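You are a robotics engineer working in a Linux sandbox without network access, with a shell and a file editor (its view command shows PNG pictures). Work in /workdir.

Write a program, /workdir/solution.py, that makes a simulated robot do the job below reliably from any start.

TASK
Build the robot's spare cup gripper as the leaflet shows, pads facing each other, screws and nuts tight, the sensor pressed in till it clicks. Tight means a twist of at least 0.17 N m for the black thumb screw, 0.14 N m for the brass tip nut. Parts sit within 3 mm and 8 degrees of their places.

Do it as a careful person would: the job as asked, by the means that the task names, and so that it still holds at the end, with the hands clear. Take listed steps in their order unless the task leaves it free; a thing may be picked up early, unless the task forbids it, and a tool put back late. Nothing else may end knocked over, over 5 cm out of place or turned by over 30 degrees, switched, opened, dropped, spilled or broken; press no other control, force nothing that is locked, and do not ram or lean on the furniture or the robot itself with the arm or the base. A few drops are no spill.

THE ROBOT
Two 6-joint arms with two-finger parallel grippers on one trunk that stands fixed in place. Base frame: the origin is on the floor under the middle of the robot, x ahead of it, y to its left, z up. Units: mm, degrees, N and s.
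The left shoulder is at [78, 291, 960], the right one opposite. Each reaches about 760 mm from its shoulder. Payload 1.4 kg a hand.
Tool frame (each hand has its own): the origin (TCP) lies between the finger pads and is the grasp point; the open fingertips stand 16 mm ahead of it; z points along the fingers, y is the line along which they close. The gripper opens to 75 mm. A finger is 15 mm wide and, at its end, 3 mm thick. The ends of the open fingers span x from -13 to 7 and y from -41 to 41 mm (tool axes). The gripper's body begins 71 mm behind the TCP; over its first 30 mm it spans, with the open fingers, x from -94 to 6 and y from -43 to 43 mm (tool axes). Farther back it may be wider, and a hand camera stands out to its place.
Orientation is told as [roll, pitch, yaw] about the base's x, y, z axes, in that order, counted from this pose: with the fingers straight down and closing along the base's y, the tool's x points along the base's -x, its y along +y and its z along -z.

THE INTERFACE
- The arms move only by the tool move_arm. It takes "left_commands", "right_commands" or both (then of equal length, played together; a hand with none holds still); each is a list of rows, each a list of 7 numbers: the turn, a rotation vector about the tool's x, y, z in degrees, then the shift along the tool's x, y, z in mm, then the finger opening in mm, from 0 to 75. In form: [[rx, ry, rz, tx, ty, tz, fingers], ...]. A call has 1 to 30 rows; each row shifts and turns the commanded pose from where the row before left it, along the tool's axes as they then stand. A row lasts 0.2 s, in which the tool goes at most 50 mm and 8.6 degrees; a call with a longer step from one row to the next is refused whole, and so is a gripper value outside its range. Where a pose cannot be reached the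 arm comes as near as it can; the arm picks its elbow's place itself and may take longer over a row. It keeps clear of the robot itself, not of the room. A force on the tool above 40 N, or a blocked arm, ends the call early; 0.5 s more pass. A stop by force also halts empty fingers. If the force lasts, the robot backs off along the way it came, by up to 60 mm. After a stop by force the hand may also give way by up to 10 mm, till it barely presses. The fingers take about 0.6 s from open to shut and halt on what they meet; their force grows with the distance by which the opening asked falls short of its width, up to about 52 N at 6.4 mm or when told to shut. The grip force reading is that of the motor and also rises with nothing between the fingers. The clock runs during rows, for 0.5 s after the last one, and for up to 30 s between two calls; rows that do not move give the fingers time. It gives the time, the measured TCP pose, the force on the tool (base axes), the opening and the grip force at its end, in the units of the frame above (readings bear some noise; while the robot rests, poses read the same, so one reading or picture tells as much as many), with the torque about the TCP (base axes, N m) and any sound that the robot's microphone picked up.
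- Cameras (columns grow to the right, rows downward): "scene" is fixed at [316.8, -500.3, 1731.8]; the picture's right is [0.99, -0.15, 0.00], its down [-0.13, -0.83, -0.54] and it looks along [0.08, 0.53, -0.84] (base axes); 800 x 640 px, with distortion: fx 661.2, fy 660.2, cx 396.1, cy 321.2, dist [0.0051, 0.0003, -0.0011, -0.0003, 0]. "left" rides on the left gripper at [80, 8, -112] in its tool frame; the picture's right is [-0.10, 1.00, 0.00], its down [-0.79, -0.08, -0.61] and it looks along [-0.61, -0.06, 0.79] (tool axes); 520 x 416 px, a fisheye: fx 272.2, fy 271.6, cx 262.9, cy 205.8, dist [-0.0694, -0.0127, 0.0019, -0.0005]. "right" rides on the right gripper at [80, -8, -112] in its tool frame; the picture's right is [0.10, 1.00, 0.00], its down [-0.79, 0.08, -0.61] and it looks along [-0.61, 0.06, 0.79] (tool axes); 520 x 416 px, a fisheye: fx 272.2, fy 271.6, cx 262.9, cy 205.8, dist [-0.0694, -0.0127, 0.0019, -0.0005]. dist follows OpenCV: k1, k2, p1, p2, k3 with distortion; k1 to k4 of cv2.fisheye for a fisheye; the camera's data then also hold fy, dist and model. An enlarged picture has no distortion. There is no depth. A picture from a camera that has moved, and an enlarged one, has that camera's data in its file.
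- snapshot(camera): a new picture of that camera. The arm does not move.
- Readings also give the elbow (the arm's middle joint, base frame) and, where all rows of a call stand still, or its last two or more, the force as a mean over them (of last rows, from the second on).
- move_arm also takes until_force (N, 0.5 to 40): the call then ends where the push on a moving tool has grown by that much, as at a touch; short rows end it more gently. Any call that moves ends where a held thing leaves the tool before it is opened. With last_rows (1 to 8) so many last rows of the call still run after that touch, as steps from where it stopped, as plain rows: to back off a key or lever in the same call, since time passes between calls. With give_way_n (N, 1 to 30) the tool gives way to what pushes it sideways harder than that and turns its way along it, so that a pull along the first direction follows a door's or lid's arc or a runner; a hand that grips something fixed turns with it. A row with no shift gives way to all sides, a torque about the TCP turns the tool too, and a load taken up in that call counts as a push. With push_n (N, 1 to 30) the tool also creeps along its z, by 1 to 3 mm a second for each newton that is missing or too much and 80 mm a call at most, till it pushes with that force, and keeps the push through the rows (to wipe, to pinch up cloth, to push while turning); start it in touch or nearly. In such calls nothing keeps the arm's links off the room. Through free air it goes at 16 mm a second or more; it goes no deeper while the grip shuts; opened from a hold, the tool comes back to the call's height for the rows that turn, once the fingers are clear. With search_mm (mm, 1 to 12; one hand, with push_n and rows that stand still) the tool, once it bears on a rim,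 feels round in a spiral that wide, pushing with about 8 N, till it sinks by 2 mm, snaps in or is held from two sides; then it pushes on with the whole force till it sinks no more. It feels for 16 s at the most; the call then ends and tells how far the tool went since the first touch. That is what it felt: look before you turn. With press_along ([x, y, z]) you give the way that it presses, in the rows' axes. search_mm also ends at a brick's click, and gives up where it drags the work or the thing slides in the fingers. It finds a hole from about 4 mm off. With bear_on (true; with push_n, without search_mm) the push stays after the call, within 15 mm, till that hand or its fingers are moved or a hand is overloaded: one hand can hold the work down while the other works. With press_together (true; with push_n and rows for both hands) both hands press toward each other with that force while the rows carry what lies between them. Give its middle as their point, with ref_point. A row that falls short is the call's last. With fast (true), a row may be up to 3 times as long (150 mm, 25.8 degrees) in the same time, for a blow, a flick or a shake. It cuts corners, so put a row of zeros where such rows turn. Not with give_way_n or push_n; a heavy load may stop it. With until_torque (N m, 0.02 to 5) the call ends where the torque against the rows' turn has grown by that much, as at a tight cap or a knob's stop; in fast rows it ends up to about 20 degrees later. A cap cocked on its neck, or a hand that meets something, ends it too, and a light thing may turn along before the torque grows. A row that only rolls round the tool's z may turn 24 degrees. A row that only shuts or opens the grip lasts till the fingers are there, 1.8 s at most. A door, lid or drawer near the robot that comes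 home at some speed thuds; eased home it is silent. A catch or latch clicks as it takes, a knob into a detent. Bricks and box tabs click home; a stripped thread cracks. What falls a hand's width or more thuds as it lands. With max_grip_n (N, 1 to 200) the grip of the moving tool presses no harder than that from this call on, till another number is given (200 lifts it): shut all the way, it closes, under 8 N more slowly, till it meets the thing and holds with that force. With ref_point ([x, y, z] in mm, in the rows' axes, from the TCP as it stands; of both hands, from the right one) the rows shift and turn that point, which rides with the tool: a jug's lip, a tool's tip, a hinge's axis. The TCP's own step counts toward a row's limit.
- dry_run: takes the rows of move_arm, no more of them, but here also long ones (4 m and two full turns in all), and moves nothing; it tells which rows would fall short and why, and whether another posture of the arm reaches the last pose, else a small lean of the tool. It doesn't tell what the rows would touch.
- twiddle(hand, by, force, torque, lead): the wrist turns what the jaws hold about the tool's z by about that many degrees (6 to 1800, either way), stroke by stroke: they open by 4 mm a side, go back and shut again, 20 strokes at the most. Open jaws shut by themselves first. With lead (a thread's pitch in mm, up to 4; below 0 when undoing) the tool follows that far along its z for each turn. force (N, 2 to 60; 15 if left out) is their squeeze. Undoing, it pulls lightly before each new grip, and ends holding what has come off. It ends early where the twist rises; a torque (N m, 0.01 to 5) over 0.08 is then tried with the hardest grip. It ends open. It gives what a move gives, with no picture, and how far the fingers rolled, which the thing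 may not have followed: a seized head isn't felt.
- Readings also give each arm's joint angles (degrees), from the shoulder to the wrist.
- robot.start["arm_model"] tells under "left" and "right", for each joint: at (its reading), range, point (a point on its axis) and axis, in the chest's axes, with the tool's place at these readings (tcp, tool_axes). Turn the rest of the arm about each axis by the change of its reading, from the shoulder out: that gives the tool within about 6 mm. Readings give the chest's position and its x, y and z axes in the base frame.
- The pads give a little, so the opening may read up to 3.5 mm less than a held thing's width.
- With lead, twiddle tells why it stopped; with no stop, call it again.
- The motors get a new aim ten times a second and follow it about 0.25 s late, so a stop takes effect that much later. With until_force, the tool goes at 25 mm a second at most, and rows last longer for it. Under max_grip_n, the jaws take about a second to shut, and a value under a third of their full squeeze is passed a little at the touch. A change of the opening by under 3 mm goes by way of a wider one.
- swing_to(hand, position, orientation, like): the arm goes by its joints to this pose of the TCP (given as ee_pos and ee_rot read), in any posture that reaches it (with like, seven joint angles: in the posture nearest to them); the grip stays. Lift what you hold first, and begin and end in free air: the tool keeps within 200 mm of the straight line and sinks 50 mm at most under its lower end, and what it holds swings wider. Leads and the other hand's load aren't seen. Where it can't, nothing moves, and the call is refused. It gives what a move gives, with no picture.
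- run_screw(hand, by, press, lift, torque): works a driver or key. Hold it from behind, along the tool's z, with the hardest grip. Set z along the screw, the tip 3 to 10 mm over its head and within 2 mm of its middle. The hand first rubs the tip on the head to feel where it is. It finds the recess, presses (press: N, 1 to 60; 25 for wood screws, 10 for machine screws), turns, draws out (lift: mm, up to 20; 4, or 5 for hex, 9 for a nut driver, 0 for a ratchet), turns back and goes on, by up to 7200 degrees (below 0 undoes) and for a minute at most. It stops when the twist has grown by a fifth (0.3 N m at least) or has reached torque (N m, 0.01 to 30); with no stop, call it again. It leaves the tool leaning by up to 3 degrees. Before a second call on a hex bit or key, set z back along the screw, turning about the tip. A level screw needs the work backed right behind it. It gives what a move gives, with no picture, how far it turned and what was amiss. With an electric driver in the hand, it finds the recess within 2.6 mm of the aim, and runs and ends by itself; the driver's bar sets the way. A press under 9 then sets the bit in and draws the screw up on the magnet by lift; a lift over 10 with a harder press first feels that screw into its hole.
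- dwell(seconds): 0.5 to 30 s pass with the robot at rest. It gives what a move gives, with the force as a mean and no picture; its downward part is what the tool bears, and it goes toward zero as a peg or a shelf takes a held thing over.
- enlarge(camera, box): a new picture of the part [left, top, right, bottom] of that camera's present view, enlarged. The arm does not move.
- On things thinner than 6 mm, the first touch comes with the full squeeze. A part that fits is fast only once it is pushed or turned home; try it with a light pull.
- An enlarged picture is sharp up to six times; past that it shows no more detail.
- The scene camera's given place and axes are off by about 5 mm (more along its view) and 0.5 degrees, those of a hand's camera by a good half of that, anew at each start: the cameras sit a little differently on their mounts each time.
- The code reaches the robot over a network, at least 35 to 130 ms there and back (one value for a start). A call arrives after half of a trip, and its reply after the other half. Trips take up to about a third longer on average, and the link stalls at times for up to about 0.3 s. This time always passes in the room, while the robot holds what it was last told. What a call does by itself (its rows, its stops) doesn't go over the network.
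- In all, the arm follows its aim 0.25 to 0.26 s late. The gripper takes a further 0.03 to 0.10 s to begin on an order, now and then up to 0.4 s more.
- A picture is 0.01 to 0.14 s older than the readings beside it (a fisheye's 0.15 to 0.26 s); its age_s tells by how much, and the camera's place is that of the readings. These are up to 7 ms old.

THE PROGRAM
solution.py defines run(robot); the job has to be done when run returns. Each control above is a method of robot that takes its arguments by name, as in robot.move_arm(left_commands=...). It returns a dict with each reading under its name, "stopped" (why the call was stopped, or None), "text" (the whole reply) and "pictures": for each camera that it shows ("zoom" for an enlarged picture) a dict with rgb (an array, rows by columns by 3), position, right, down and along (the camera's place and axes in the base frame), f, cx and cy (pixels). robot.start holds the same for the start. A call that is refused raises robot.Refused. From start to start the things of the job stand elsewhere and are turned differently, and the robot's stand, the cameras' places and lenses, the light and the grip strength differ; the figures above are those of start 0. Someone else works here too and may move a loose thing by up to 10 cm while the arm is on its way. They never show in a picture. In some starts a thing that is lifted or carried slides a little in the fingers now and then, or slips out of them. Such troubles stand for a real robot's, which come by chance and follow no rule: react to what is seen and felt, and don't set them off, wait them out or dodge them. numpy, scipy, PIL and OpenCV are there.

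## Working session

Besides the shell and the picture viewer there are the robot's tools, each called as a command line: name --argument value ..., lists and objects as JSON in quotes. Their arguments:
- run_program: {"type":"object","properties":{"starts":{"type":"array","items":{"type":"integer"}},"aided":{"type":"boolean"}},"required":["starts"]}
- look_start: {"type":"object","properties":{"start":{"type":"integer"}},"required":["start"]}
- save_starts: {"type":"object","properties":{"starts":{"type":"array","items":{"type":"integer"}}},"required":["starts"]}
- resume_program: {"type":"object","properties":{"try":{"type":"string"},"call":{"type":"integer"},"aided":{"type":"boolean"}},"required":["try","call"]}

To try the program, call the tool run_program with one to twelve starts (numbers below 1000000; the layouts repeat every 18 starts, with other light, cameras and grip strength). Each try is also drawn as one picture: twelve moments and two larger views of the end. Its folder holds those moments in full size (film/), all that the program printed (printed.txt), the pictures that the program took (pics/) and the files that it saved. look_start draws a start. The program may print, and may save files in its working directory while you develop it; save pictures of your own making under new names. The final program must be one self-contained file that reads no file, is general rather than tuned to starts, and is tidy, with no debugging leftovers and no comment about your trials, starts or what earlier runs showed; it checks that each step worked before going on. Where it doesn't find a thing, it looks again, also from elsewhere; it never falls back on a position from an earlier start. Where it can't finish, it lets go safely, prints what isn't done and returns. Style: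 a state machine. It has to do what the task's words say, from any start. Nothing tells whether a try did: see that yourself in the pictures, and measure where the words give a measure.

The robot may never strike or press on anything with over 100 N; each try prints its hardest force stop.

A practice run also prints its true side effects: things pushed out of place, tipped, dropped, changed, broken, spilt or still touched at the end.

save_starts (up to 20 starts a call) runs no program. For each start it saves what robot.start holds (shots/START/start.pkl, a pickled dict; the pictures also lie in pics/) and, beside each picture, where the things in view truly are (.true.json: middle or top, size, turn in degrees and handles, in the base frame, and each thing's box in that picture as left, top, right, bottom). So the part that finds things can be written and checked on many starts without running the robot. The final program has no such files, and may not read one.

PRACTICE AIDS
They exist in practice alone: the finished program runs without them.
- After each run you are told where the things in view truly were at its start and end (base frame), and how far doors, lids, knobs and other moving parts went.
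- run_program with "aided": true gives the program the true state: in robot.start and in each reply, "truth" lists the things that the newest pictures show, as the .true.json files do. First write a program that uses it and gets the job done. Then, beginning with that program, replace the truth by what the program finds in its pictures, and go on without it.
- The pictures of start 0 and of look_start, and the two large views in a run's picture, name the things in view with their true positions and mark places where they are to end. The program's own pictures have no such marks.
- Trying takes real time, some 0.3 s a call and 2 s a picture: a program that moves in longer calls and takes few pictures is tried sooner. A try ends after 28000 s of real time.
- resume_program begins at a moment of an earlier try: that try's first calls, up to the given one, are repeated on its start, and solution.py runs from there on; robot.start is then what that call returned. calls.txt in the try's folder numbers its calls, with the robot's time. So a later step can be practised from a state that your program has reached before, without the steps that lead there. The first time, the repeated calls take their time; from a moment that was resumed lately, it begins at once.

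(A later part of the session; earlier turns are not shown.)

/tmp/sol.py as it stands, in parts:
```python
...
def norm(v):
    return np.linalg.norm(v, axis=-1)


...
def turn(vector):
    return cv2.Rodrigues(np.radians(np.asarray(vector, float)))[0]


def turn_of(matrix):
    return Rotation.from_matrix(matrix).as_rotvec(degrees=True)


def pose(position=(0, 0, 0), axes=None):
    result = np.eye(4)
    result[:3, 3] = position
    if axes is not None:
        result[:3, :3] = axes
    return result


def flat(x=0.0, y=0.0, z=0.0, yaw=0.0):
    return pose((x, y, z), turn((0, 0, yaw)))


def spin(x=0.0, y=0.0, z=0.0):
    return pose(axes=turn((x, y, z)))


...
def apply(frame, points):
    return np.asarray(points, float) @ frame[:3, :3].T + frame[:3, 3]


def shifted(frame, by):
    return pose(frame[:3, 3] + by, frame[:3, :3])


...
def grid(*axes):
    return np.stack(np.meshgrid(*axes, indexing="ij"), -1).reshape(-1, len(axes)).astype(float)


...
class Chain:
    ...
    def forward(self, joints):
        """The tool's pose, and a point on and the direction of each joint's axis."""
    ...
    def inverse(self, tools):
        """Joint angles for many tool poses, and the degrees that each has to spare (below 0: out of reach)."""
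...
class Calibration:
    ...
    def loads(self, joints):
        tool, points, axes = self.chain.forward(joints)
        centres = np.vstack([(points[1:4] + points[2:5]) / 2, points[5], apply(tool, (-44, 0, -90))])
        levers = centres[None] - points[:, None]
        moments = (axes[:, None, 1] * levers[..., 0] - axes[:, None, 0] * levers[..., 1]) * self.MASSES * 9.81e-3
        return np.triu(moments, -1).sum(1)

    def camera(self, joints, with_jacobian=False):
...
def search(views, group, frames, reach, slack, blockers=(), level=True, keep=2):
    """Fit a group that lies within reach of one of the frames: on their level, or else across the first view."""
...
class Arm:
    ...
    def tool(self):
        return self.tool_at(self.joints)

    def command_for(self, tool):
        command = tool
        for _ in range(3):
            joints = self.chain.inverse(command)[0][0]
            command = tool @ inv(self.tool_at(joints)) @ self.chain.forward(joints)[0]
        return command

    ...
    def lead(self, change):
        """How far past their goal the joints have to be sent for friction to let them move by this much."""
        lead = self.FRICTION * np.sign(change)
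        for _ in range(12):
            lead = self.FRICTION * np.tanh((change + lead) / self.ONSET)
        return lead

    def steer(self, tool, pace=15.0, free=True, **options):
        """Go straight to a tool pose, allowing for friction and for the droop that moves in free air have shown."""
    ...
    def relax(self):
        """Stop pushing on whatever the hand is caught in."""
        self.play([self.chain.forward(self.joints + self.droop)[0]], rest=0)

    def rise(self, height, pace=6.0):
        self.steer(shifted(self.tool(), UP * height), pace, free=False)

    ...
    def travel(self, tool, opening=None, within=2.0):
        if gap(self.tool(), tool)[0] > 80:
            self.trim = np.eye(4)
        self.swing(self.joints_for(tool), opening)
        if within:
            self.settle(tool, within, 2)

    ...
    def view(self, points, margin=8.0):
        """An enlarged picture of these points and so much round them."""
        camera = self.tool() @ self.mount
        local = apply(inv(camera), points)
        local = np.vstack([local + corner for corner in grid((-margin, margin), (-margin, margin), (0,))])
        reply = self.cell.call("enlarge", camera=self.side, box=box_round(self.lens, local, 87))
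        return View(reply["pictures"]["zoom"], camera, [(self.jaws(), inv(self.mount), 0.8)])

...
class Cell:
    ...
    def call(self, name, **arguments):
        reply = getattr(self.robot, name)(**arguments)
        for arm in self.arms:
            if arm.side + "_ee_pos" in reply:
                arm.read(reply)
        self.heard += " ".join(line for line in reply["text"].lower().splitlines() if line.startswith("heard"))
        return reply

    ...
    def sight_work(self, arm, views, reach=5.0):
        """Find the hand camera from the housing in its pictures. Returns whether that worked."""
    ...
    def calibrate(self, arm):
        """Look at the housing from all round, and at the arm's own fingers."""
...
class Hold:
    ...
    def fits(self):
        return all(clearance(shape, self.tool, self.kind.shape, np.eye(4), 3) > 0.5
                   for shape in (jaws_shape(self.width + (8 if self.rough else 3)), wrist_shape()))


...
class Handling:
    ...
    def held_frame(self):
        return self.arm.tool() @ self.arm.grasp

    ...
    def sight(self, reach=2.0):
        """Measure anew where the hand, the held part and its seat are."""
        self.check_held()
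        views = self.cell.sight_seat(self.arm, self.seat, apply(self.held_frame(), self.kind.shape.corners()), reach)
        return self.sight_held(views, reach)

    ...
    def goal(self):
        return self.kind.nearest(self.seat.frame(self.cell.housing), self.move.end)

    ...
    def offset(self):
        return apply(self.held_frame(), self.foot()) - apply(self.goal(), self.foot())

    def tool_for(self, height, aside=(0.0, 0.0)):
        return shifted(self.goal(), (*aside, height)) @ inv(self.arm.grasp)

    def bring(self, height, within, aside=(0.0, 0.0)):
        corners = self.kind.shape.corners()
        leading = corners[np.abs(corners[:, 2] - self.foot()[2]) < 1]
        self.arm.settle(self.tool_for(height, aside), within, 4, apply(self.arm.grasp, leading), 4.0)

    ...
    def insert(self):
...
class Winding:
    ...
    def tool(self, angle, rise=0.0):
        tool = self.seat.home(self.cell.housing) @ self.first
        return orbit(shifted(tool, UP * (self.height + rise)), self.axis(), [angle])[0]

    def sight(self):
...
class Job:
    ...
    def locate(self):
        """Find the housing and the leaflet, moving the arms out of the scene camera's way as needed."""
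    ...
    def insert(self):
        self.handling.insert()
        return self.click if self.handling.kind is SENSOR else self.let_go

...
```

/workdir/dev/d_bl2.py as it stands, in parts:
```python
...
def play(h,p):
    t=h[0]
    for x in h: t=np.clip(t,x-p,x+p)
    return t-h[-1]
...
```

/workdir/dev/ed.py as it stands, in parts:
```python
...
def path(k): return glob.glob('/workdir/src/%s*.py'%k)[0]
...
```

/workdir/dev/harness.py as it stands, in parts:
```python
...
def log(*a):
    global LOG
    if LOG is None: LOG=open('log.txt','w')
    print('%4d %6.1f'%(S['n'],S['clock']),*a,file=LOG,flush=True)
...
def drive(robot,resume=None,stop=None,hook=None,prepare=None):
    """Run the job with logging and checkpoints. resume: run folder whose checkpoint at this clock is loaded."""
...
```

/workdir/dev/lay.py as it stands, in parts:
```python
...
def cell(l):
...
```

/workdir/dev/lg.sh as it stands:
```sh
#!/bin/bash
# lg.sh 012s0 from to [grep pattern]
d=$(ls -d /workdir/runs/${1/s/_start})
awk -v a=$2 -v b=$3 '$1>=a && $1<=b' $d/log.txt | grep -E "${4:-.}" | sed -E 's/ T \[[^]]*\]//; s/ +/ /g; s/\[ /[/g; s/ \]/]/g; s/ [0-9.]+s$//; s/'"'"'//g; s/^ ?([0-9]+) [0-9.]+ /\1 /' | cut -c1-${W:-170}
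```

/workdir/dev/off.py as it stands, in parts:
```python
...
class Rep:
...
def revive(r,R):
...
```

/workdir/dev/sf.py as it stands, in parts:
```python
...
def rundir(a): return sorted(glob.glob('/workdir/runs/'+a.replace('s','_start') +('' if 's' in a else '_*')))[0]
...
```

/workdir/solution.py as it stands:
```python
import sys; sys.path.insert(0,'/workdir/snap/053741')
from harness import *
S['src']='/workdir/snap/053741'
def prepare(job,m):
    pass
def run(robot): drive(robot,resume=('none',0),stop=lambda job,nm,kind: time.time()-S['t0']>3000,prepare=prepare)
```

```bash
cd /workdir/dev && cat > d_chk.py <<'E'
from off import *
a=sys.argv[1]; lo,hi=int(sys.argv[2]),int(sys.argv[3]); run=rundir(a); R=Rep(run)
Q={}
for l in open(run+'/q.txt'):
    l=l.split()
    if l[0]=='s': Q[int(l[1])]=np.array(l[3:],float)
H=None
for r in fits(run):
    n=r['views'][-1]['n']
    if not lo<=n<=hi: continue
    if r['name']=='housing': H=r
    if 'sight_held' in r['who']:
        x=revive(r,R); sv=x['views'][-1]
        f=m.search([sv],x['group'],[r['frame']],4,np.array([3,3,3,.2,.2,.2]),x['blockers'],level=False)
        d=(f.frame-r['frame'])[:3,3]@sv.camera[:3,:3]
        print(n,'housing %.2f'%H['score'],'held %.2f'%r['score'],'scene-only %.2f n %d'%(f.score,f.count),d[:2],'true-read in cam',(Q[n][12:15]@sv.camera[:3,:3])[:2] if n in Q else '', 'dq',(Q[n][6:12]-Q[n][:6]) if n in Q else '')
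E
OMP_NUM_THREADS=1 python d_chk.py 032s135 1835 2000; OMP_NUM_THREADS=1 python d_chk.py 032s138 835 950
```

```text
1841 housing 0.76 held 0.59 scene-only 0.62 n 72 [-0.54 -0.28] true-read in cam [-6.39 14.68] dq [-1.32  2.94 -4.11  5.39  0.49 -4.88]
1847 housing 0.78 held 0.62 scene-only 0.75 n 41 [0.09 0.91] true-read in cam [-7.8  12.84] dq [-1.37  3.34 -5.17  6.13  0.42 -5.05]
1854 housing 0.81 held 0.68 scene-only 0.72 n 52 [-0.07 -0.14] true-read in cam [-5.18 13.1 ] dq [-1.16  2.57 -3.77  5.47  0.49 -5.18]
1857 housing 0.77 held 0.64 scene-only 0.67 n 37 [0.59 0.31] true-read in cam [-5.52 12.57] dq [-1.    3.24 -4.74  5.78  0.51 -5.23]
1863 housing 0.80 held 0.68 scene-only 0.68 n 54 [-0.1  -0.12] true-read in cam [-4.67 12.46] dq [-1.06  2.66 -4.02  5.63  0.55 -5.23]
1869 housing 0.78 held 0.58 scene-only 0.71 n 48 [0.29 1.43] true-read in cam [-5.86 12.49] dq [-1.19  2.93 -4.6   5.94  0.47 -5.24]
1876 housing 0.80 held 0.69 scene-only 0.74 n 37 [-0.51 -0.3 ] true-read in cam [-6.02 12.77] dq [-1.29  2.87 -4.43  5.93  0.34 -5.27]
1879 housing 0.68 held 0.53 scene-only 0.70 n 40 [2.05 2.07] true-read in cam [-8.24 11.85] dq [-1.21  4.22 -6.71  6.74  0.43 -5.13]
1885 housing 0.78 held 0.67 scene-only 0.75 n 55 [-0.01  0.22] true-read in cam [-6.84 12.66] dq [-1.32  3.2  -4.96  6.03  0.43 -5.02]
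1891 housing 0.80 held 0.69 scene-only 0.75 n 50 [-0.09 -0.2 ] true-read in cam [-5.61 13.31] dq [-1.25  2.62 -3.9   5.56  0.46 -5.26]
1898 housing 0.77 held 0.66 scene-only 0.71 n 39 [-0.33 -0.28] true-read in cam [-7.13 13.02] dq [-1.44  3.03 -4.82  6.16  0.29 -5.24]
1901 housing 0.54 held 0.53 scene-only 0.69 n 43 [5.68 2.47] true-read in cam [-11.67  11.63] dq [-1.54  5.35 -8.89  7.7   0.26 -5.17]
1907 housing 0.66 held 0.48 scene-only 0.74 n 49 [-2.38 -3.14] true-read in cam [-5.08 16.72] dq [-1.46  1.75 -1.69  4.14  0.43 -5.32]
1913 housing 0.78 held 0.67 scene-only 0.70 n 24 [0.09 0.08] true-read in cam [-5.23 11.73] dq [-1.2   2.63 -4.3   5.84  0.48 -5.25]
1920 housing 0.81 held 0.67 scene-only 0.71 n 37 [-0.1  -0.14] true-read in cam [-6.35 12.35] dq [-1.31  2.6  -4.17  5.71  0.49 -5.24]
1923 housing 0.73 held 0.57 scene-only 0.72 n 35 [1.8  1.07] true-read in cam [-8.49 10.61] dq [-1.18  4.2  -7.02  6.87  0.67 -4.99]
1929 housing 0.77 held 0.67 scene-only 0.76 n 54 [-0.04  0.17] true-read in cam [-5.9  13.12] dq [-1.21  2.51 -3.7   5.24  0.71 -5.03]
1935 housing 0.77 held 0.60 scene-only 0.71 n 41 [-0.37 -0.23] true-read in cam [-5.66 13.89] dq [-1.24  2.15 -3.05  4.99  0.72 -5.13]
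1942 housing 0.80 held 0.64 scene-only 0.71 n 39 [-0.53 -0.26] true-read in cam [-6.19 13.04] dq [-1.27  2.33 -3.6   5.39  0.68 -5.16]
1945 housing 0.69 held 0.58 scene-only 0.66 n 35 [3.85 1.97] true-read in cam [-7.62 10.3 ] dq [-0.96  3.98 -6.56  6.53  0.82 -4.96]
1951 housing 0.77 held 0.62 scene-only 0.63 n 70 [-0.02  0.06] true-read in cam [-6.31 13.69] dq [-1.25  2.32 -3.29  4.93  0.78 -4.99]
1957 housing 0.77 held 0.49 scene-only 0.69 n 42 [-2.27 -3.07] true-read in cam [-6.01 15.13] dq [-1.25  2.03 -2.54  4.5   0.82 -5.1 ]
1964 housing 0.78 held 0.66 scene-only 0.73 n 32 [-0.05  0.03] true-read in cam [-4.78 12.54] dq [-1.03  2.14 -3.17  5.    0.74 -5.1 ]
1967 housing 0.78 held 0.66 scene-only 0.76 n 38 [-0.03 -0.23] true-read in cam [-4.49 13.12] dq [-0.99  2.37 -3.21  4.89  0.61 -5.17]
1973 housing 0.78 held 0.61 scene-only 0.71 n 40 [0.45 4.07] true-read in cam [-5.75  8.78] dq [-0.87  3.46 -5.96  6.56  0.66 -4.99]
1979 housing 0.77 held 0.62 scene-only 0.60 n 73 [-0.04  0.15] true-read in cam [-4.49 13.74] dq [-1.15  2.16 -2.92  4.89  0.58 -5.16]
1986 housing 0.76 held 0.65 scene-only 0.72 n 40 [-0.5  -0.21] true-read in cam [-6.58 12.85] dq [-1.33  2.85 -4.41  5.86  0.43 -5.17]
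1989 housing 0.68 held 0.54 scene-only 0.73 n 38 [2.92 1.13] true-read in cam [-9.22 12.13] dq [-1.29  4.33 -6.82  6.7   0.48 -4.98]
1995 housing 0.78 held 0.68 scene-only 0.73 n 55 [ 0.13 -0.03] true-read in cam [-7.73 14.09] dq [-1.44  3.13 -4.49  5.61  0.38 -5.09]
840 housing 0.76 held 0.66 scene-only 0.00 n 0 [-0.8 -0. ] true-read in cam [-8.27 -5.15] dq [-0.26  1.38 -1.61  3.56  1.76  0.32]
846 housing 0.79 held 0.66 scene-only 0.00 n 0 [-4. -4.] true-read in cam [-8.   -6.04] dq [-0.44  1.43 -1.81  3.73  1.49  0.2 ]
852 housing 0.78 held 0.68 scene-only 0.00 n 0 [-4. -4.] true-read in cam [-5.38 -6.28] dq [-0.32  2.15 -3.43  4.57  1.67  0.3 ]
858 housing 0.79 held 0.65 scene-only 0.56 n 10 [-2.3  -0.05] true-read in cam [-6.47 -6.5 ] dq [-0.45  1.75 -2.43  3.97  1.67  0.22]
865 housing 0.79 held 0.66 scene-only 0.59 n 12 [-1.51 -0.11] true-read in cam [-7.11 -6.54] dq [-0.54  1.46 -2.03  3.81  1.36  0.16]
868 housing 0.81 held 0.65 scene-only 0.00 n 0 [-0.67 -1.68] true-read in cam [-7.28 -5.92] dq [-0.64  1.6  -1.75  3.54  1.36  0.01]
874 housing 0.82 held 0.68 scene-only 0.00 n 0 [-4. -4.] true-read in cam [-7.51 -6.11] dq [-0.62  1.6  -1.99  3.83  1.22  0.04]
880 housing 0.81 held 0.68 scene-only 0.51 n 11 [-2.36  0.15] true-read in cam [-6.76 -6.25] dq [-0.56  1.83 -2.55  4.14  1.32  0.16]
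887 housing 0.80 held 0.65 scene-only 0.50 n 15 [-1.81 -0.13] true-read in cam [-7.17 -5.34] dq [-0.29  1.71 -2.54  4.2   1.43  0.25]
890 housing 0.73 held 0.64 scene-only 0.00 n 0 [-3.2 -1.6] true-read in cam [-4.84 -4.19] dq [-0.18  2.16 -3.1   4.11  1.58  0.03]
896 housing 0.74 held 0.64 scene-only 0.00 n 0 [-1.6  0. ] true-read in cam [-6.97 -7.57] dq [-0.69  1.29 -1.61  3.44  1.47  0.1 ]
902 housing 0.74 held 0.66 scene-only 0.48 n 14 [ 5.   -0.09] true-read in cam [-9.3  -5.89] dq [-0.68  0.86 -0.57  2.99  1.04 -0.26]
909 housing 0.81 held 0.68 scene-only 0.00 n 0 [-4. -4.] true-read in cam [-7.99 -6.16] dq [-0.57  1.17 -1.54  3.54  1.08  0.03]
912 housing 0.82 held 0.70 scene-only 0.67 n 12 [ 1.68 -0.18] true-read in cam [-7.58 -6.32] dq [-1.05  1.26 -0.69  2.66  1.02 -0.11]
919 housing 0.81 held 0.68 scene-only 0.56 n 14 [2.88 1.84] true-read in cam [-7.77 -7.26] dq [-0.9   1.12 -1.15  3.25  1.01 -0.43]
925 housing 0.80 held 0.66 scene-only 0.49 n 15 [2.61 0.1 ] true-read in cam [-7.69 -6.48] dq [-0.73  1.2  -1.45  3.42  0.93 -0.12]
932 housing 0.80 held 0.65 scene-only 0.00 n 0 [-1.57  0.07] true-read in cam [-7.35 -7.19] dq [-0.8   1.18 -1.55  3.49  0.93 -0.13]
935 housing 0.79 held 0.65 scene-only 0.00 n 0 [ 2.3  -1.21] true-read in cam [-6.31 -6.52] dq [-0.91  1.45 -1.46  3.11  1.04 -0.05]
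941 housing 0.75 held 0.66 scene-only 0.40 n 10 [-1.18  0.21] true-read in cam [-7.8  -7.08] dq [-0.79  0.95 -1.02  3.12  1.   -0.25]
947 housing 0.80 held 0.66 scene-only 0.52 n 15 [3.93 1.81] true-read in cam [-8.9  -8.16] dq [-1.11  0.62 -0.09  2.62  0.97 -0.63]
```

```bash
cd /workdir && ls runs/032_start135 | grep ck_2; W=200 dev/lg.sh 032s135 263 345 "STATE|DIP|align| l " | cut -c1-150 | head -60
```

```text
ck_2090_2097.6.pkl
ck_258_237.8.pkl
ck_263_241.4.pkl
ck_279_262.7.pkl
263 STATE choose real 567 cpu 42
263 STATE pick dowel real 568 cpu 42
264 l 30 swing<travel [422.7 -125.6 881.] F [-0.3 0.6 1.6] op 17.8 0.1 
265 l 5 swing<travel [425.8 -129.5 824.] F [-1.2 -0.5 1.1] op 17.8 0.0 
266 l 1 settle<travel [427. -129.7 823.4] F [-0.5 0.7 0.5] op 17.8 0.1 
267 l 1 settle<travel [426.5 -129.8 822.7] F [-0.4 0.6 1.] op 17.8 0.0 
269 l 1 settle<pick [425.5 -138.7 812.2] F [-1.8 3.2 0.6] op 17.8 0.1 
270 l 1 settle<pick [426. -137.4 812.7] F [2.3 -3.4 -1.6] op 17.8 0.1 
271 l 1 settle<pick [424.2 -136.3 798.7] F [-0.6 -0.2 1.3] op 17.8 0.1 
272 l 1 settle<pick [426.4 -137. 799.4] F [-2. 1.9 1.7] op 17.8 0.1 
274 l 1 settle<pick [425.4 -134.4 794.6] F [0.1 -0.3 0.2] op 17.8 0.1 
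275 l 1 settle<pick [427.1 -135.8 796.2] F [-2.4 2.5 0.5] op 17.8 0.1 
276 l 1 settle<pick [426.2 -136. 796.] F [0.5 -1.3 0.7] op 17.8 0.1 
277 l 1 settle<pick [426.8 -134.5 795.6] F [0.6 -0.1 0.8] op 17.8 0.1 
278 l 2 set_jaws<pick [426.1 -134.8 795.6] F [-2.5 2.2 -0.3] op 4.6 58.7 {max_grip_n: 200} 
279 l 9 rise<pick [425.2 -133.3 823.6] F [-0.4 0.3 -1.] op 4.6 58.5 
279 STATE insert dowel real 599 cpu 42
280 l 15 swing<travel [504.3 51.6 865.7] F [0.6 -0.1 0.3] op 4.6 59.7 
281 l 1 settle<travel [505.8 52.1 865.7] F [-1.7 1.9 0.3] op 4.6 59.4 
284 l 3 settle<bring [507.7 53.2 855.2] F [0.5 -0.1 0.6] op 4.6 59.1 
285 l 1 settle<bring [506.1 54. 853.5] F [-1.2 0.8 0.2] op 4.6 59.0 
286 l 1 settle<bring [508.8 52.7 855.6] F [-2.7 1.6 0.2] op 4.6 59.3 
288 align [-0.58 -0.14 13.6] [0.67 0.02 -0.33]
289 l 1 settle<bring [508.6 54.5 853.9] F [1.6 -1.1 0.6] op 4.6 59.4 
290 l 1 settle<bring [509.1 53.4 852.9] F [1.3 -1.4 0.8] op 4.6 58.7 
291 l 5 sink<enter [509.4 52.6 850.8] F [-1.1 0.1 9.6] op 4.6 59.0 {until_force: 16} 
293 DIP 0 10 [0.85 0.03 9.97 0.45 -0.19 -0.6] [-1.1 0.1 9.6]
294 l 1 enter<insert [509.7 52. 853.6] F [-1.2 0.9 -0.6] op 4.6 59.1 
296 align [0.39 -0.01 10.44] [0.6 0.29 -0.68]
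297 l 1 settle<bring [508.5 53.1 854.] F [1.7 -1.6 0.] op 4.6 58.8 
298 l 1 settle<bring [508.8 52.2 853.7] F [1.9 -1.2 -1.1] op 4.6 58.4 
299 l 5 sink<enter [509.7 52.7 851.4] F [-1.6 0.4 6.2] op 4.6 59.1 {until_force: 16} 
301 DIP 1 10 [0.55 -0.92 10.38 -0.14 -0.2 0.31] [-1.6 0.4 6.2]
302 l 1 enter<insert [510.2 52.7 853.6] F [0.3 -1.7 -0.4] op 4.6 59.4 
304 align [1.17 -0.84 10.38] [-0.09 -0.34 0.01]
305 l 1 settle<bring [509.4 53. 854.5] F [1. -1. -1.1] op 4.6 58.9 
307 align [-0.14 -0.1 10.26] [0.13 -0.12 -0.11]
308 l 5 sink<enter [510.8 53.1 851.8] F [-1.1 0.7 7.2] op 4.6 58.9 {until_force: 16} 
310 DIP 2 10 [1.64 -0.94 10.51 -0.29 -0.06 0.03] [-1.1 0.7 7.2]
311 l 1 enter<insert [509.8 52. 853.7] F [1.8 -1.1 -0.4] op 4.6 60.1 
313 align [1.34 -0.54 10.62] [-0.27 -0.19 0.02]
314 l 1 settle<bring [508.6 53.2 854.1] F [-0.1 -0.1 -0.9] op 4.6 58.9 
316 align [-0.19 0.61 10.52] [-0.14 0.09 -0.01]
317 l 1 settle<bring [508.6 52.7 854.2] F [-1.2 0.6 -0.1] op 4.6 59.2 
318 l 5 sink<enter [509.7 52.3 851.4] F [-1.7 1.5 5.] op 4.6 59.0 {until_force: 16} 
320 DIP 3 10 [1.38 -0.08 10.06 -0.17 -0.31 0.1] [-1.7 1.5 5.]
321 l 1 enter<insert [509. 51.3 853.6] F [0. 0.7 -1.3] op 4.6 58.7 
323 align [1.21 0.25 10.77] [-0.04 -0.16 -0.16]
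324 l 1 settle<bring [508.1 50.8 854.5] F [1.6 -0.8 -0.9] op 4.6 58.9 
325 l 1 settle<bring [507.7 51.1 854.1] F [1.8 -1.2 -0.8] op 4.6 58.7 
327 align [-0.58 -0.1 11.34] [0.04 0.1 -0.05]
328 l 6 sink<enter [508.4 51. 851.6] F [-1.6 -0.5 6.5] op 4.6 59.5 {until_force: 16} 
330 DIP 4 10 [0.35 -0.8 10.91 -0.1 -0.22 0.12] [-1.6 -0.5 6.5]
331 l 1 enter<insert [509.2 51. 853.5] F [1.5 -0.7 -0.2] op 4.6 58.9 
333 align [0.73 -0.79 10.77] [0.06 -0.27 -0.05]
334 l 5 sink<enter [510.3 51.6 851.4] F [-4.2 3.6 4.7] op 4.6 59.1 {until_force: 16} 
336 DIP 5 10 [1.32 -1.9 10.69 0.07 -0.34 -0.02] [-4.2 3.6 4.7]
337 l 1 enter<insert [509.6 52.7 853.6] F [1.4 -1.8 -0.9] op 4.6 59.3 
339 align [0.67 -1.32 10.93] [0.02 -0.21 -0.14]
340 l 1 settle<bring [509.7 54.5 854.3] F [3.3 -2.5 -1.] op 4.6 58.3 
```

```bash
cd /workdir && cat > dev/hk.sh <<'F'
#!/bin/bash
# hk.sh RUNFOLDER CALL hookfile  (hookfile defines hook(job,m))
d=/workdir/snap/$(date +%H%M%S); mkdir -p $d; cp /workdir/src/m*.py /workdir/dev/harness.py $d/
(echo "import sys; sys.path.insert(0,'$d')
from harness import *
S['src']='$d'"; cat $3; echo "def run(robot): drive(robot,resume=('$1',$2),hook=hook)") > /workdir/solution.py
F
chmod +x dev/hk.sh; cat > /tmp/h.py <<'E'
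def hook(job,m):
    h=job.handling; arm=h.arm; cell=job.cell; rng=np.random.default_rng(0)
    arm.travel(h.tool_for(24)); cell.call('dwell',seconds=0.5); h.sight(5.0)
    for k in range(6):
        a=rng.normal(0,1.5,2); z=18+3*(k%2)
        arm.steer(h.tool_for(z,a),rest=0)
        log('TARGET',a,z)
        for j in range(3):
            r0=arm.reading[:3,3].copy(); c0=S['clock']
            v=arm.view(m.apply(cell.housing,m.grid((50,116),(-28,28),(0,30)))*1 if h.seat.place[0,3]>0 else m.apply(cell.housing,m.grid((-50,-116),(-28,28),(0,30))))
            if j==0: V=[]
            V.append((v,r0,arm.reading[:3,3].copy(),c0,S['clock'],arm.joints.copy(),cell.robot.last['pictures']['zoom'].get('age_s')))
            if k==0 and j==0: log(cell.robot.last['text'])
            if j<2: time.sleep(0.3)
        cell.call('dwell',seconds=0.5)
        for v,r0,r1,c0,c1,q,age in V:
            cell.sight_work(arm,[v],6)
            log('EVO',c0,c1,age,r0,r1,h.offset())
    for k in range(8):
        a=2.0*m.turn(m.UP*(45*3*k))[:2,0]
        h.bring(14,1.0,a); cell.call('dwell',seconds=0.5); h.sight(); h.bring(12,0.7,a); cell.call('dwell',seconds=0.5); h.sight()
        log('FROM',a,h.offset())
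        arm.play([],rest=10,push_n=[4,8][k%2],search_mm=[4,4,8,8][k%4],press_along=[float(x) for x in -arm.aim[2,:3]])
        h.sight(); log('RESULT',h.offset(),m.turn_of((h.held_frame()@m.inv(h.goal()))[:3,:3]))
        arm.relax(); arm.rise(16-h.offset()[2],3.0)
E
dev/hk.sh 032_start135 279 /tmp/h.py
```

```text
(no output)
```

resume_program --try "032_start135" --call 279

```text
start 135: the program ran to its end; ended at 491 s after 168 calls; force stops 0; side effects: gripper dowel1 is still touched; picture: runs/033_start135/film.png
truly, at the start (base frame, mm): brass pinion middle [422.0, 52.0, 745.0], turned 18.0 degrees; blue cover middle [434.0, 460.0, 755.0], turned -93.0 degrees; jaw rack middle [600.0, 372.0, 786.0], turned -132.0 degrees; steel dowel middle [436.0, -69.0, 759.0], turned -89.0 degrees; white finger middle [692.0, -129.0, 768.0], turned -100.0 degrees; orange pad middle [400.0, 168.0, 762.0], turned 91.0 degrees; grey tip plate middle [418.0, 263.0, 744.0], turned -135.0 degrees; jaw rack middle [637.0, 508.0, 786.0], turned 157.0 degrees; steel dowel middle [436.0, -119.0, 759.0], turned -89.0 degrees; white finger middle [607.0, -182.0, 768.0], turned 168.0 degrees; orange pad middle [568.0, -179.0, 747.0], turned -103.0 degrees; grey tip plate middle [615.0, -50.0, 744.0], turned 100.0 degrees; cup sensor middle [468.0, 12.0, 750.0], turned -179.0 degrees; black thumb screw middle [677.0, -314.0, 758.0], turned -157.0 degrees; brass tip nut middle [487.0, -337.0, 747.0], turned 151.0 degrees; black thumb screw middle [400.0, -247.0, 758.0], turned 84.0 degrees
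truly, at the end (base frame, mm): brass pinion middle [530.0, 150.0, 805.0], turned 0.0 degrees; blue cover middle [434.0, 460.0, 755.0], turned -93.0 degrees; jaw rack middle [526.0, 132.0, 846.0], turned -89.0 degrees; steel dowel middle [547.0, 236.0, 813.0], turned 157.0 degrees; white finger middle [692.0, -129.0, 768.0], turned -100.0 degrees; orange pad middle [400.0, 168.0, 762.0], turned 91.0 degrees; grey tip plate middle [418.0, 263.0, 744.0], turned -135.0 degrees; jaw rack middle [535.0, 172.0, 846.0], turned 90.0 degrees; steel dowel middle [505.0, 63.0, 823.0], turned -13.0 degrees; white finger middle [607.0, -182.0, 768.0], turned 168.0 degrees; orange pad middle [568.0, -179.0, 747.0], turned -103.0 degrees; grey tip plate middle [615.0, -50.0, 744.0], turned 100.0 degrees; cup sensor middle [468.0, 12.0, 750.0], turned -179.0 degrees; black thumb screw middle [677.0, -314.0, 758.0], turned -157.0 degrees; brass tip nut middle [487.0, -337.0, 747.0], turned 151.0 degrees; black thumb screw middle [400.0, -247.0, 758.0], turned 84.0 degrees
seated 4 real 401 cpu 10
```

```bash
cd /workdir && grep -A3 -m1 TARGET runs/033_start135/log.txt | cut -c1-400;  W=400 dev/lg.sh 033s135 0 1000 "TARGET|EVO|FROM|RESULT|search_mm" | sed -E 's/press_along[^}]*//'
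```

```text
 285  269.9 TARGET [ 0.19 -0.2 ] 18
 286  269.9 3.06 times; it has an f, cx and cy of its own
 289  271.9   r dwell hook<drive [ 213.5 -407.3  991.9] F [0.1 1.3 0.3] T [0.   0.01 0.03] op 74.9 0.0 {'seconds': 0.5} 
 289  271.9    fit housing sight_work<hook [('l', 286)] score 0.90 n 243 d [ 0.71  0.71 -0.44 -0.07 -0.11  0.14] 0.06s
285 TARGET [0.19 -0.2] 18
289 EVO 269.9 269.9 0.236 [506.9 52.9 859.4] [506.9 52.9 859.4] [-2.8 0.01 18.81]
289 EVO 269.9 269.9 0.236 [506.9 52.9 859.4] [506.9 52.9 859.4] [-1.65 -0.75 18.69]
289 EVO 269.9 269.9 0.236 [506.9 52.9 859.4] [506.9 52.9 859.4] [-1.58 -0.78 18.59]
290 TARGET [0.96 0.16] 21
294 EVO 273.1 273.1 0.258 [509.5 53.7 860.6] [509.5 53.7 860.6] [0.29 0.43 18.79]
294 EVO 273.1 273.1 0.235 [509.5 53.7 860.6] [509.5 53.7 860.6] [0.47 0.38 19.15]
294 EVO 273.1 273.1 0.245 [509.5 53.7 860.6] [509.5 53.7 860.6] [0.5 0.5 19.19]
295 TARGET [-0.8 0.54] 18
299 EVO 276.3 276.3 0.263 [508.2 54.7 859.6] [508.2 54.7 859.6] [-0.69 1.46 17.88]
299 EVO 276.3 276.3 0.23 [508.2 54.7 859.6] [508.2 54.7 859.6] [-0.98 1.67 17.54]
299 EVO 276.3 276.3 0.23 [508.2 54.7 859.6] [508.2 54.7 859.6] [-0.99 1.69 17.54]
300 TARGET [1.96 1.42] 21
304 EVO 279.6 279.6 0.261 [511.1 55.2 862.7] [511.1 55.2 862.7] [1.62 1.62 20.82]
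304 EVO 279.6 279.6 0.252 [511.1 55.2 862.7] [511.1 55.2 862.7] [1.6 2.69 21.62]
304 EVO 279.6 279.6 0.262 [511.1 55.2 862.7] [511.1 55.2 862.7] [1.53 2.8 21.56]
305 TARGET [-1.06 -1.9] 18
309 EVO 282.7 282.7 0.243 [506.5 51.2 858.] [506.5 51.2 858.] [-0.81 2.74 18.91]
309 EVO 282.7 282.7 0.243 [506.5 51.2 858.] [506.5 51.2 858.] [-0.91 0.23 17.77]
309 EVO 282.7 282.7 0.244 [506.5 51.2 858.] [506.5 51.2 858.] [-0.92 0.12 17.77]
310 TARGET [-0.93 0.06] 21
314 EVO 285.9 285.9 0.242 [507.1 50.3 859.4] [507.1 50.3 859.4] [-0.64 0.06 16.83]
314 EVO 285.9 285.9 0.242 [507.1 50.3 859.4] [507.1 50.3 859.4] [-0.9 0.15 16.88]
314 EVO 285.9 285.9 0.232 [507.1 50.3 859.4] [507.1 50.3 859.4] [-0.9 0.08 16.98]
322 FROM [2. 0.] [2.12 -0.57 11.78]
323 l 10 hook<drive [514.3 54.9 843.] F [0.7 -0.6 1.8] op 4.6 58.7 {push_n: 4, search_mm: 4, } the left tool went since the first touch: [3.2, 2.4, -9.9] | stopped in row 10 (left hand): it sank and bears again, or is held from two sides; the commanded pose is now the measured one
325 RESULT [6.2 1.4 2.29] [-0.59 -1.16 -0.12]
339 FROM [-1.41 1.41] [-0.31 2.65 12.79]
340 l 10 hook<drive [506.3 53. 851.3] F [-2.2 1.7 7.9] op 4.6 58.7 {push_n: 8, search_mm: 4, } the left tool went since the first touch: [-0.2, -0.5, 0.2]
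342 RESULT [1.62 1.15 13.46] [-1.16 -4.62 0.96]
357 FROM [-0. -2.] [0.98 -0.06 13.22]
358 l 10 hook<drive [516. 51. 841.5] F [1.8 0.2 3.9] op 4.6 59.3 {push_n: 4, search_mm: 8, } the left tool went since the first touch: [7.1, 1.0, -10.2] | stopped in row 10 (left hand): it sank and bears again, or is held from two sides; the commanded pose is now the measured one
360 RESULT [5.92 0.83 2.68] [0.76 4.64 -1.11]
376 FROM [1.41 1.41] [1.25 -0.88 12.96]
377 l 10 hook<drive [513.7 55.5 842.8] F [-3. 0.7 5.8] op 4.6 59.6 {push_n: 8, search_mm: 8, } the left tool went since the first touch: [4.1, 2.9, -10.0] | stopped in row 10 (left hand): it sank and bears again, or is held from two sides; the commanded pose is now the measured one
379 RESULT [6.32 1.37 2.89] [-0.98 -2.13 -0.03]
391 FROM [-2. 0.] [-1.71 0.86 12.41]
392 l 10 hook<drive [511.7 51.2 843.4] F [1.2 -0.2 1.4] op 4.6 59.1 {push_n: 4, search_mm: 4, } the left tool went since the first touch: [6.1, -0.2, -9.8] | stopped in row 10 (left hand): it sank and bears again, or is held from two sides; the commanded pose is now the measured one
394 RESULT [5.67 1.1 2.08] [1.04 -2.92 0.88]
407 FROM [1.41 -1.41] [2.38 -3.04 12.48]
408 l 10 hook<drive [510.9 52. 851.2] F [-5.2 -0.2 9.1] op 4.6 59.0 {push_n: 8, search_mm: 4, } the left tool went since the first touch: [0.2, 0.0, -0.1]
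410 RESULT [2.96 -4.03 12.46] [-2.11 -1.95 0.11]
423 FROM [0. 2.] [1.2 3.32 12.79]
424 l 10 hook<drive [514.2 50.7 842.1] F [-1.2 0.4 4.3] op 4.6 58.5 {push_n: 4, search_mm: 8, } the left tool went since the first touch: [5.3, -3.4, -10.0] | stopped in row 10 (left hand): it sank and bears again, or is held from two sides; the commanded pose is now the measured one
426 RESULT [5.94 1.58 3.09] [3.76 0.52 -0.15]
442 FROM [-1.41 -1.41] [1.14 -4.29 13.44]
443 l 10 hook<drive [505. 51.6 852.] F [-1.8 -3.7 10.5] op 4.6 59.4 {push_n: 8, search_mm: 8, } the left tool went since the first touch: [-4.2, -0.3, 0.0]
445 RESULT [-1.78 -6.3 13.09] [-3.99 -3.44 0.7]
```

```bash
cd /workdir && python - <<'E'
import numpy as np
np.set_printoptions(precision=2,suppress=True,linewidth=200)
L=[l.split() for l in open('runs/033_start135/q.txt')]
for i,l in enumerate(L):
    v=np.array(l[3:],float)
    if int(l[1])>360: break
    if l[0]=='m': print(l[1],'q',v[:6],'aim-q',v[6:12]-v[:6])
    elif i+1<len(L) and L[i+1][0]=='m': print('      ',l[1],'q',v[:6],'true-q',v[6:12]-v[:6],v[12:15])
E
```

```text
280 q [ 33.32  38.38  82.22  32.14 113.47  46.5 ] aim-q [ 0.09  0.24  0.09 -0.84  0.74  0.43]
281 q [ 33.35  38.66  82.23  31.45 113.87  46.72] aim-q [ 0.13  0.24  0.46 -1.    0.85  0.48]
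       284 q [ 33.35  38.59  82.62  31.16 113.92  46.81] true-q [-1.47  1.41 -0.86  2.35  0.   -5.79] [ -1.19  19.6  -10.48]
285 q [ 33.22  38.95  83.33  30.11 113.97  47.04] aim-q [-0.04  0.51  0.27 -1.26  0.38  0.35]
       289 q [ 33.2   39.02  83.37  29.8  113.95  47.01] true-q [-1.33  1.46 -1.15  2.72  0.07 -5.6 ] [-1.76 18.64 -9.89]
290 q [ 32.97  38.87  83.38  29.59 113.92  46.9 ] aim-q [-0.05  0.05 -0.24  0.4  -0.21 -0.71]
       294 q [ 32.94  38.87  83.28  29.68 113.88  46.71] true-q [-1.32  1.55 -0.97  2.43  0.09 -5.61] [ -1.82  18.56 -11.3 ]
295 q [ 32.97  38.77  83.7   29.6  113.96  46.85] aim-q [ 0.11 -0.09  0.31 -0.89  0.09  0.3 ]
       299 q [ 32.95  38.8   83.64  29.7  113.88  46.87] true-q [-1.38  1.54 -0.88  2.28  0.01 -5.82] [ -1.59  18.91 -11.44]
300 q [ 32.7   38.92  82.75  30.21 113.79  46.71] aim-q [ 0.07  0.33 -0.02  0.33 -0.   -0.29]
       304 q [ 32.66  38.94  82.71  30.5  113.86  46.71] true-q [-1.38  1.36 -0.8   2.21 -0.07 -5.79] [ -1.6   18.56 -10.33]
305 q [ 33.45  39.29  83.05  30.27 114.2   47.4 ] aim-q [ 0.02  0.31  0.25 -1.06  0.48  0.36]
       309 q [ 33.44  39.33  83.07  30.01 114.22  47.69] true-q [-1.78  1.21 -0.76  2.38 -0.35 -5.96] [-0.79 21.47 -9.7 ]
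310 q [ 33.5   39.12  83.15  29.97 114.19  47.42] aim-q [ 0.11 -0.35  0.12  0.23  0.61 -0.78]
       314 q [ 33.51  39.1   83.08  30.06 114.19  47.43] true-q [-1.82  1.39 -0.44  1.86 -0.32 -6.01] [ -0.52  21.91 -12.3 ]
315 q [ 33.31  39.95  82.49  29.8  114.19  47.43] aim-q [ 0.08  0.17  0.21 -1.01  0.42 -0.91]
       318 q [ 33.31  39.95  82.47  29.66 114.2   47.35] true-q [-1.53  1.47 -1.04  2.52 -0.08 -5.71] [ -1.    19.9  -10.48]
319 q [ 32.93  39.53  84.15  27.78 113.86  47.42] aim-q [ 0.1  -0.27  0.52 -1.06 -0.18  0.12]
       322 q [ 32.92  39.51  84.2   27.7  113.83  47.47] true-q [-1.39  1.58 -0.98  2.39  0.05 -5.76] [ -1.54  19.09 -11.63]
323 q [ 32.49  39.49  87.41  22.77 113.75  47.41] aim-q [ 0.55 -0.23 -2.75  3.95 -0.06  0.14]
       325 q [ 32.49  39.49  87.41  22.77 113.75  47.41] true-q [-1.45  1.54 -1.08  2.45 -0.09 -5.8 ] [ -1.19  19.08 -11.33]
326 q [ 32.47  39.42  87.67  22.42 113.74  47.31] aim-q [ 0.1   0.09 -0.02 -0.03  0.14 -0.14]
327 q [ 32.51  38.35  86.83  24.35 113.73  47.19] aim-q [ 0.   -0.4  -0.39  0.84  0.04 -0.32]
328 q [ 32.91  38.02  87.24  24.51 114.03  47.76] aim-q [ 0.17  0.08 -0.99  2.53  0.32  0.57]
329 q [ 33.02  38.13  86.88  26.   114.    47.75] aim-q [ 0.03  0.44 -0.86  1.51 -0.4   0.55]
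330 q [ 32.98  38.15  86.85  26.08 113.92  47.77] aim-q [-0.01  0.42 -0.97  1.58 -0.32  0.59]
331 q [ 32.93  38.21  86.56  26.8  114.03  47.87] aim-q [ 0.06  0.38 -0.83  1.01 -0.31  0.54]
       334 q [ 32.91  38.18  86.6   26.73 113.97  47.76] true-q [-1.7   1.38 -0.77  2.2  -0.13 -5.91] [ -0.64  20.96 -10.8 ]
335 q [ 33.17  38.63  86.1   26.63 114.13  47.79] aim-q [ 0.15  0.31 -0.31 -0.25 -0.21  0.81]
336 q [ 33.19  38.56  86.13  26.58 114.13  48.09] aim-q [ 0.09 -0.07 -0.12 -0.19 -0.52  0.58]
       339 q [ 33.17  38.68  85.94  26.73 114.07  48.27] true-q [-1.82  1.29 -0.69  2.16 -0.12 -6.04] [ -0.18  22.12 -10.54]
340 q [ 33.75  35.81  93.14  18.02 115.88  49.13] aim-q [-0.47  2.68 -7.13  8.38 -2.28 -0.47]
       342 q [ 33.75  35.81  93.14  18.02 115.88  49.13] true-q [-1.69  1.13 -0.81  2.23  0.07 -5.99] [ 0.5  21.03 -9.31]
343 q [ 33.95  35.78  93.14  18.04 115.88  49.13] aim-q [-0.12  0.14 -0.31  0.33 -0.03  0.03]
344 q [ 34.02  35.69  93.09  18.22 115.92  49.2 ] aim-q [-0.   -0.26 -0.57  1.16 -0.    0.08]
345 q [ 33.5   39.09  86.    26.1  114.64  48.24] aim-q [-0.06  0.31 -0.81  1.42 -1.36 -0.19]
346 q [ 33.37  39.18  85.41  26.86 114.02  48.26] aim-q [ 0.06 -0.22 -0.29  0.72 -0.9   0.9 ]
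347 q [ 33.44  39.06  85.66  26.56 114.04  48.31] aim-q [ 0.08 -0.19 -0.3  -0.07 -0.84  0.91]
       350 q [ 33.41  39.08  85.53  26.74 113.95  48.32] true-q [-1.85  1.16 -0.65  2.    0.18 -6.08] [ 1.01 22.9  -9.31]
351 q [ 33.7   39.07  85.98  26.2  114.46  48.46] aim-q [ 0.06  0.2  -0.39  0.02 -1.15  1.3 ]
352 q [ 33.68  39.16  85.84  26.36 114.42  48.58] aim-q [-0.01  0.12 -0.45  0.82 -1.44  1.29]
353 q [ 33.52  39.13  85.65  26.52 114.14  48.7 ] aim-q [ 0.15 -0.14 -0.19  0.04 -1.26  1.23]
354 q [ 33.58  39.17  85.65  26.51 114.17  48.76] aim-q [ 0.19 -0.14 -0.07 -0.23 -1.23  1.21]
       357 q [ 33.54  39.12  85.68  26.51 114.01  48.74] true-q [-1.87  1.1  -0.74  2.15  0.32 -6.05] [ 1.32 23.41 -8.51]
358 q [ 31.92  43.86  78.01  32.77 111.12  47.21] aim-q [ 1.85 -4.84  7.58 -6.49  1.82  2.76]
       360 q [ 31.92  43.86  78.01  32.77 111.12  47.21] true-q [-1.71  1.45 -1.    2.38  0.07 -5.76] [ -0.36  21.78 -10.14]
```

```bash
cd /workdir && cat > /tmp/h.py <<'E'
def hook(job,m):
    cell=job.cell; job.locate(); rng=np.random.default_rng(0); D=[]
    arm=min(cell.arms,key=lambda a:m.norm(a.chain.base-cell.housing[:3,3])); cell.calibrate(arm)
    arm.calibration.learn=lambda *a: None
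    target=cell.housing[:3,3]
    head=np.degrees(np.arctan2(*(target-arm.chain.base)[1::-1]))
    for lean,swing,roll in ((25,0,20),(5,20,85),(10,-25,-70)):
        T=m.flat(*target[:2],target[2]+75,head)@m.spin(y=-lean)@m.spin(x=swing)@m.spin(z=roll)@m.pose(axes=m.FINGERS_DOWN)
        q,sp=arm.chain.inverse(T)
        log('POSTURE',q,sp)
        if sp[0]<8: continue
        arm.travel(T,60)
        for k in range(36):
            d=np.r_[rng.normal(0,1,2)*(0.7 if k%12<6 else 2),(0,-3,-6,-2,-4,1)[k%6]]
            q0=arm.joints.copy(); cmd=arm.command_for(m.shifted(T,d)); want=arm.chain.inverse(cmd)[0][0]
            arm.play([arm.chain.forward(want+arm.lead(want-q0))[0]],rest=2)
            e=dict(p=lean,q0=q0,want=want,aim=arm.chain.inverse(arm.aim)[0][0],q=arm.joints.copy(),w=np.r_[arm.force,arm.torque],chain=arm.chain,d=d)
            v=[arm.view(m.apply(cell.housing,m.grid((-116,116),(-60,60),(0,-60))))]
            cell.call('dwell',seconds=0.5)
            e.update(q2=arm.joints.copy(),w2=np.r_[arm.force,arm.torque]); arm.joints=e['q']
            if cell.sight_work(arm,v,6):
                e.update(tool=arm.tool(),model=arm.calibration.camera(arm.joints)@m.inv(arm.mount),T=T,loads=arm.calibration.loads(arm.joints),sag=arm.calibration.errors[48:54]); D.append(e)
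            arm.joints=e['q2']
    pickle.dump(D,open('D.pkl','wb'))
E
dev/hk.sh none 0 /tmp/h.py
```

```text
(no output)
```

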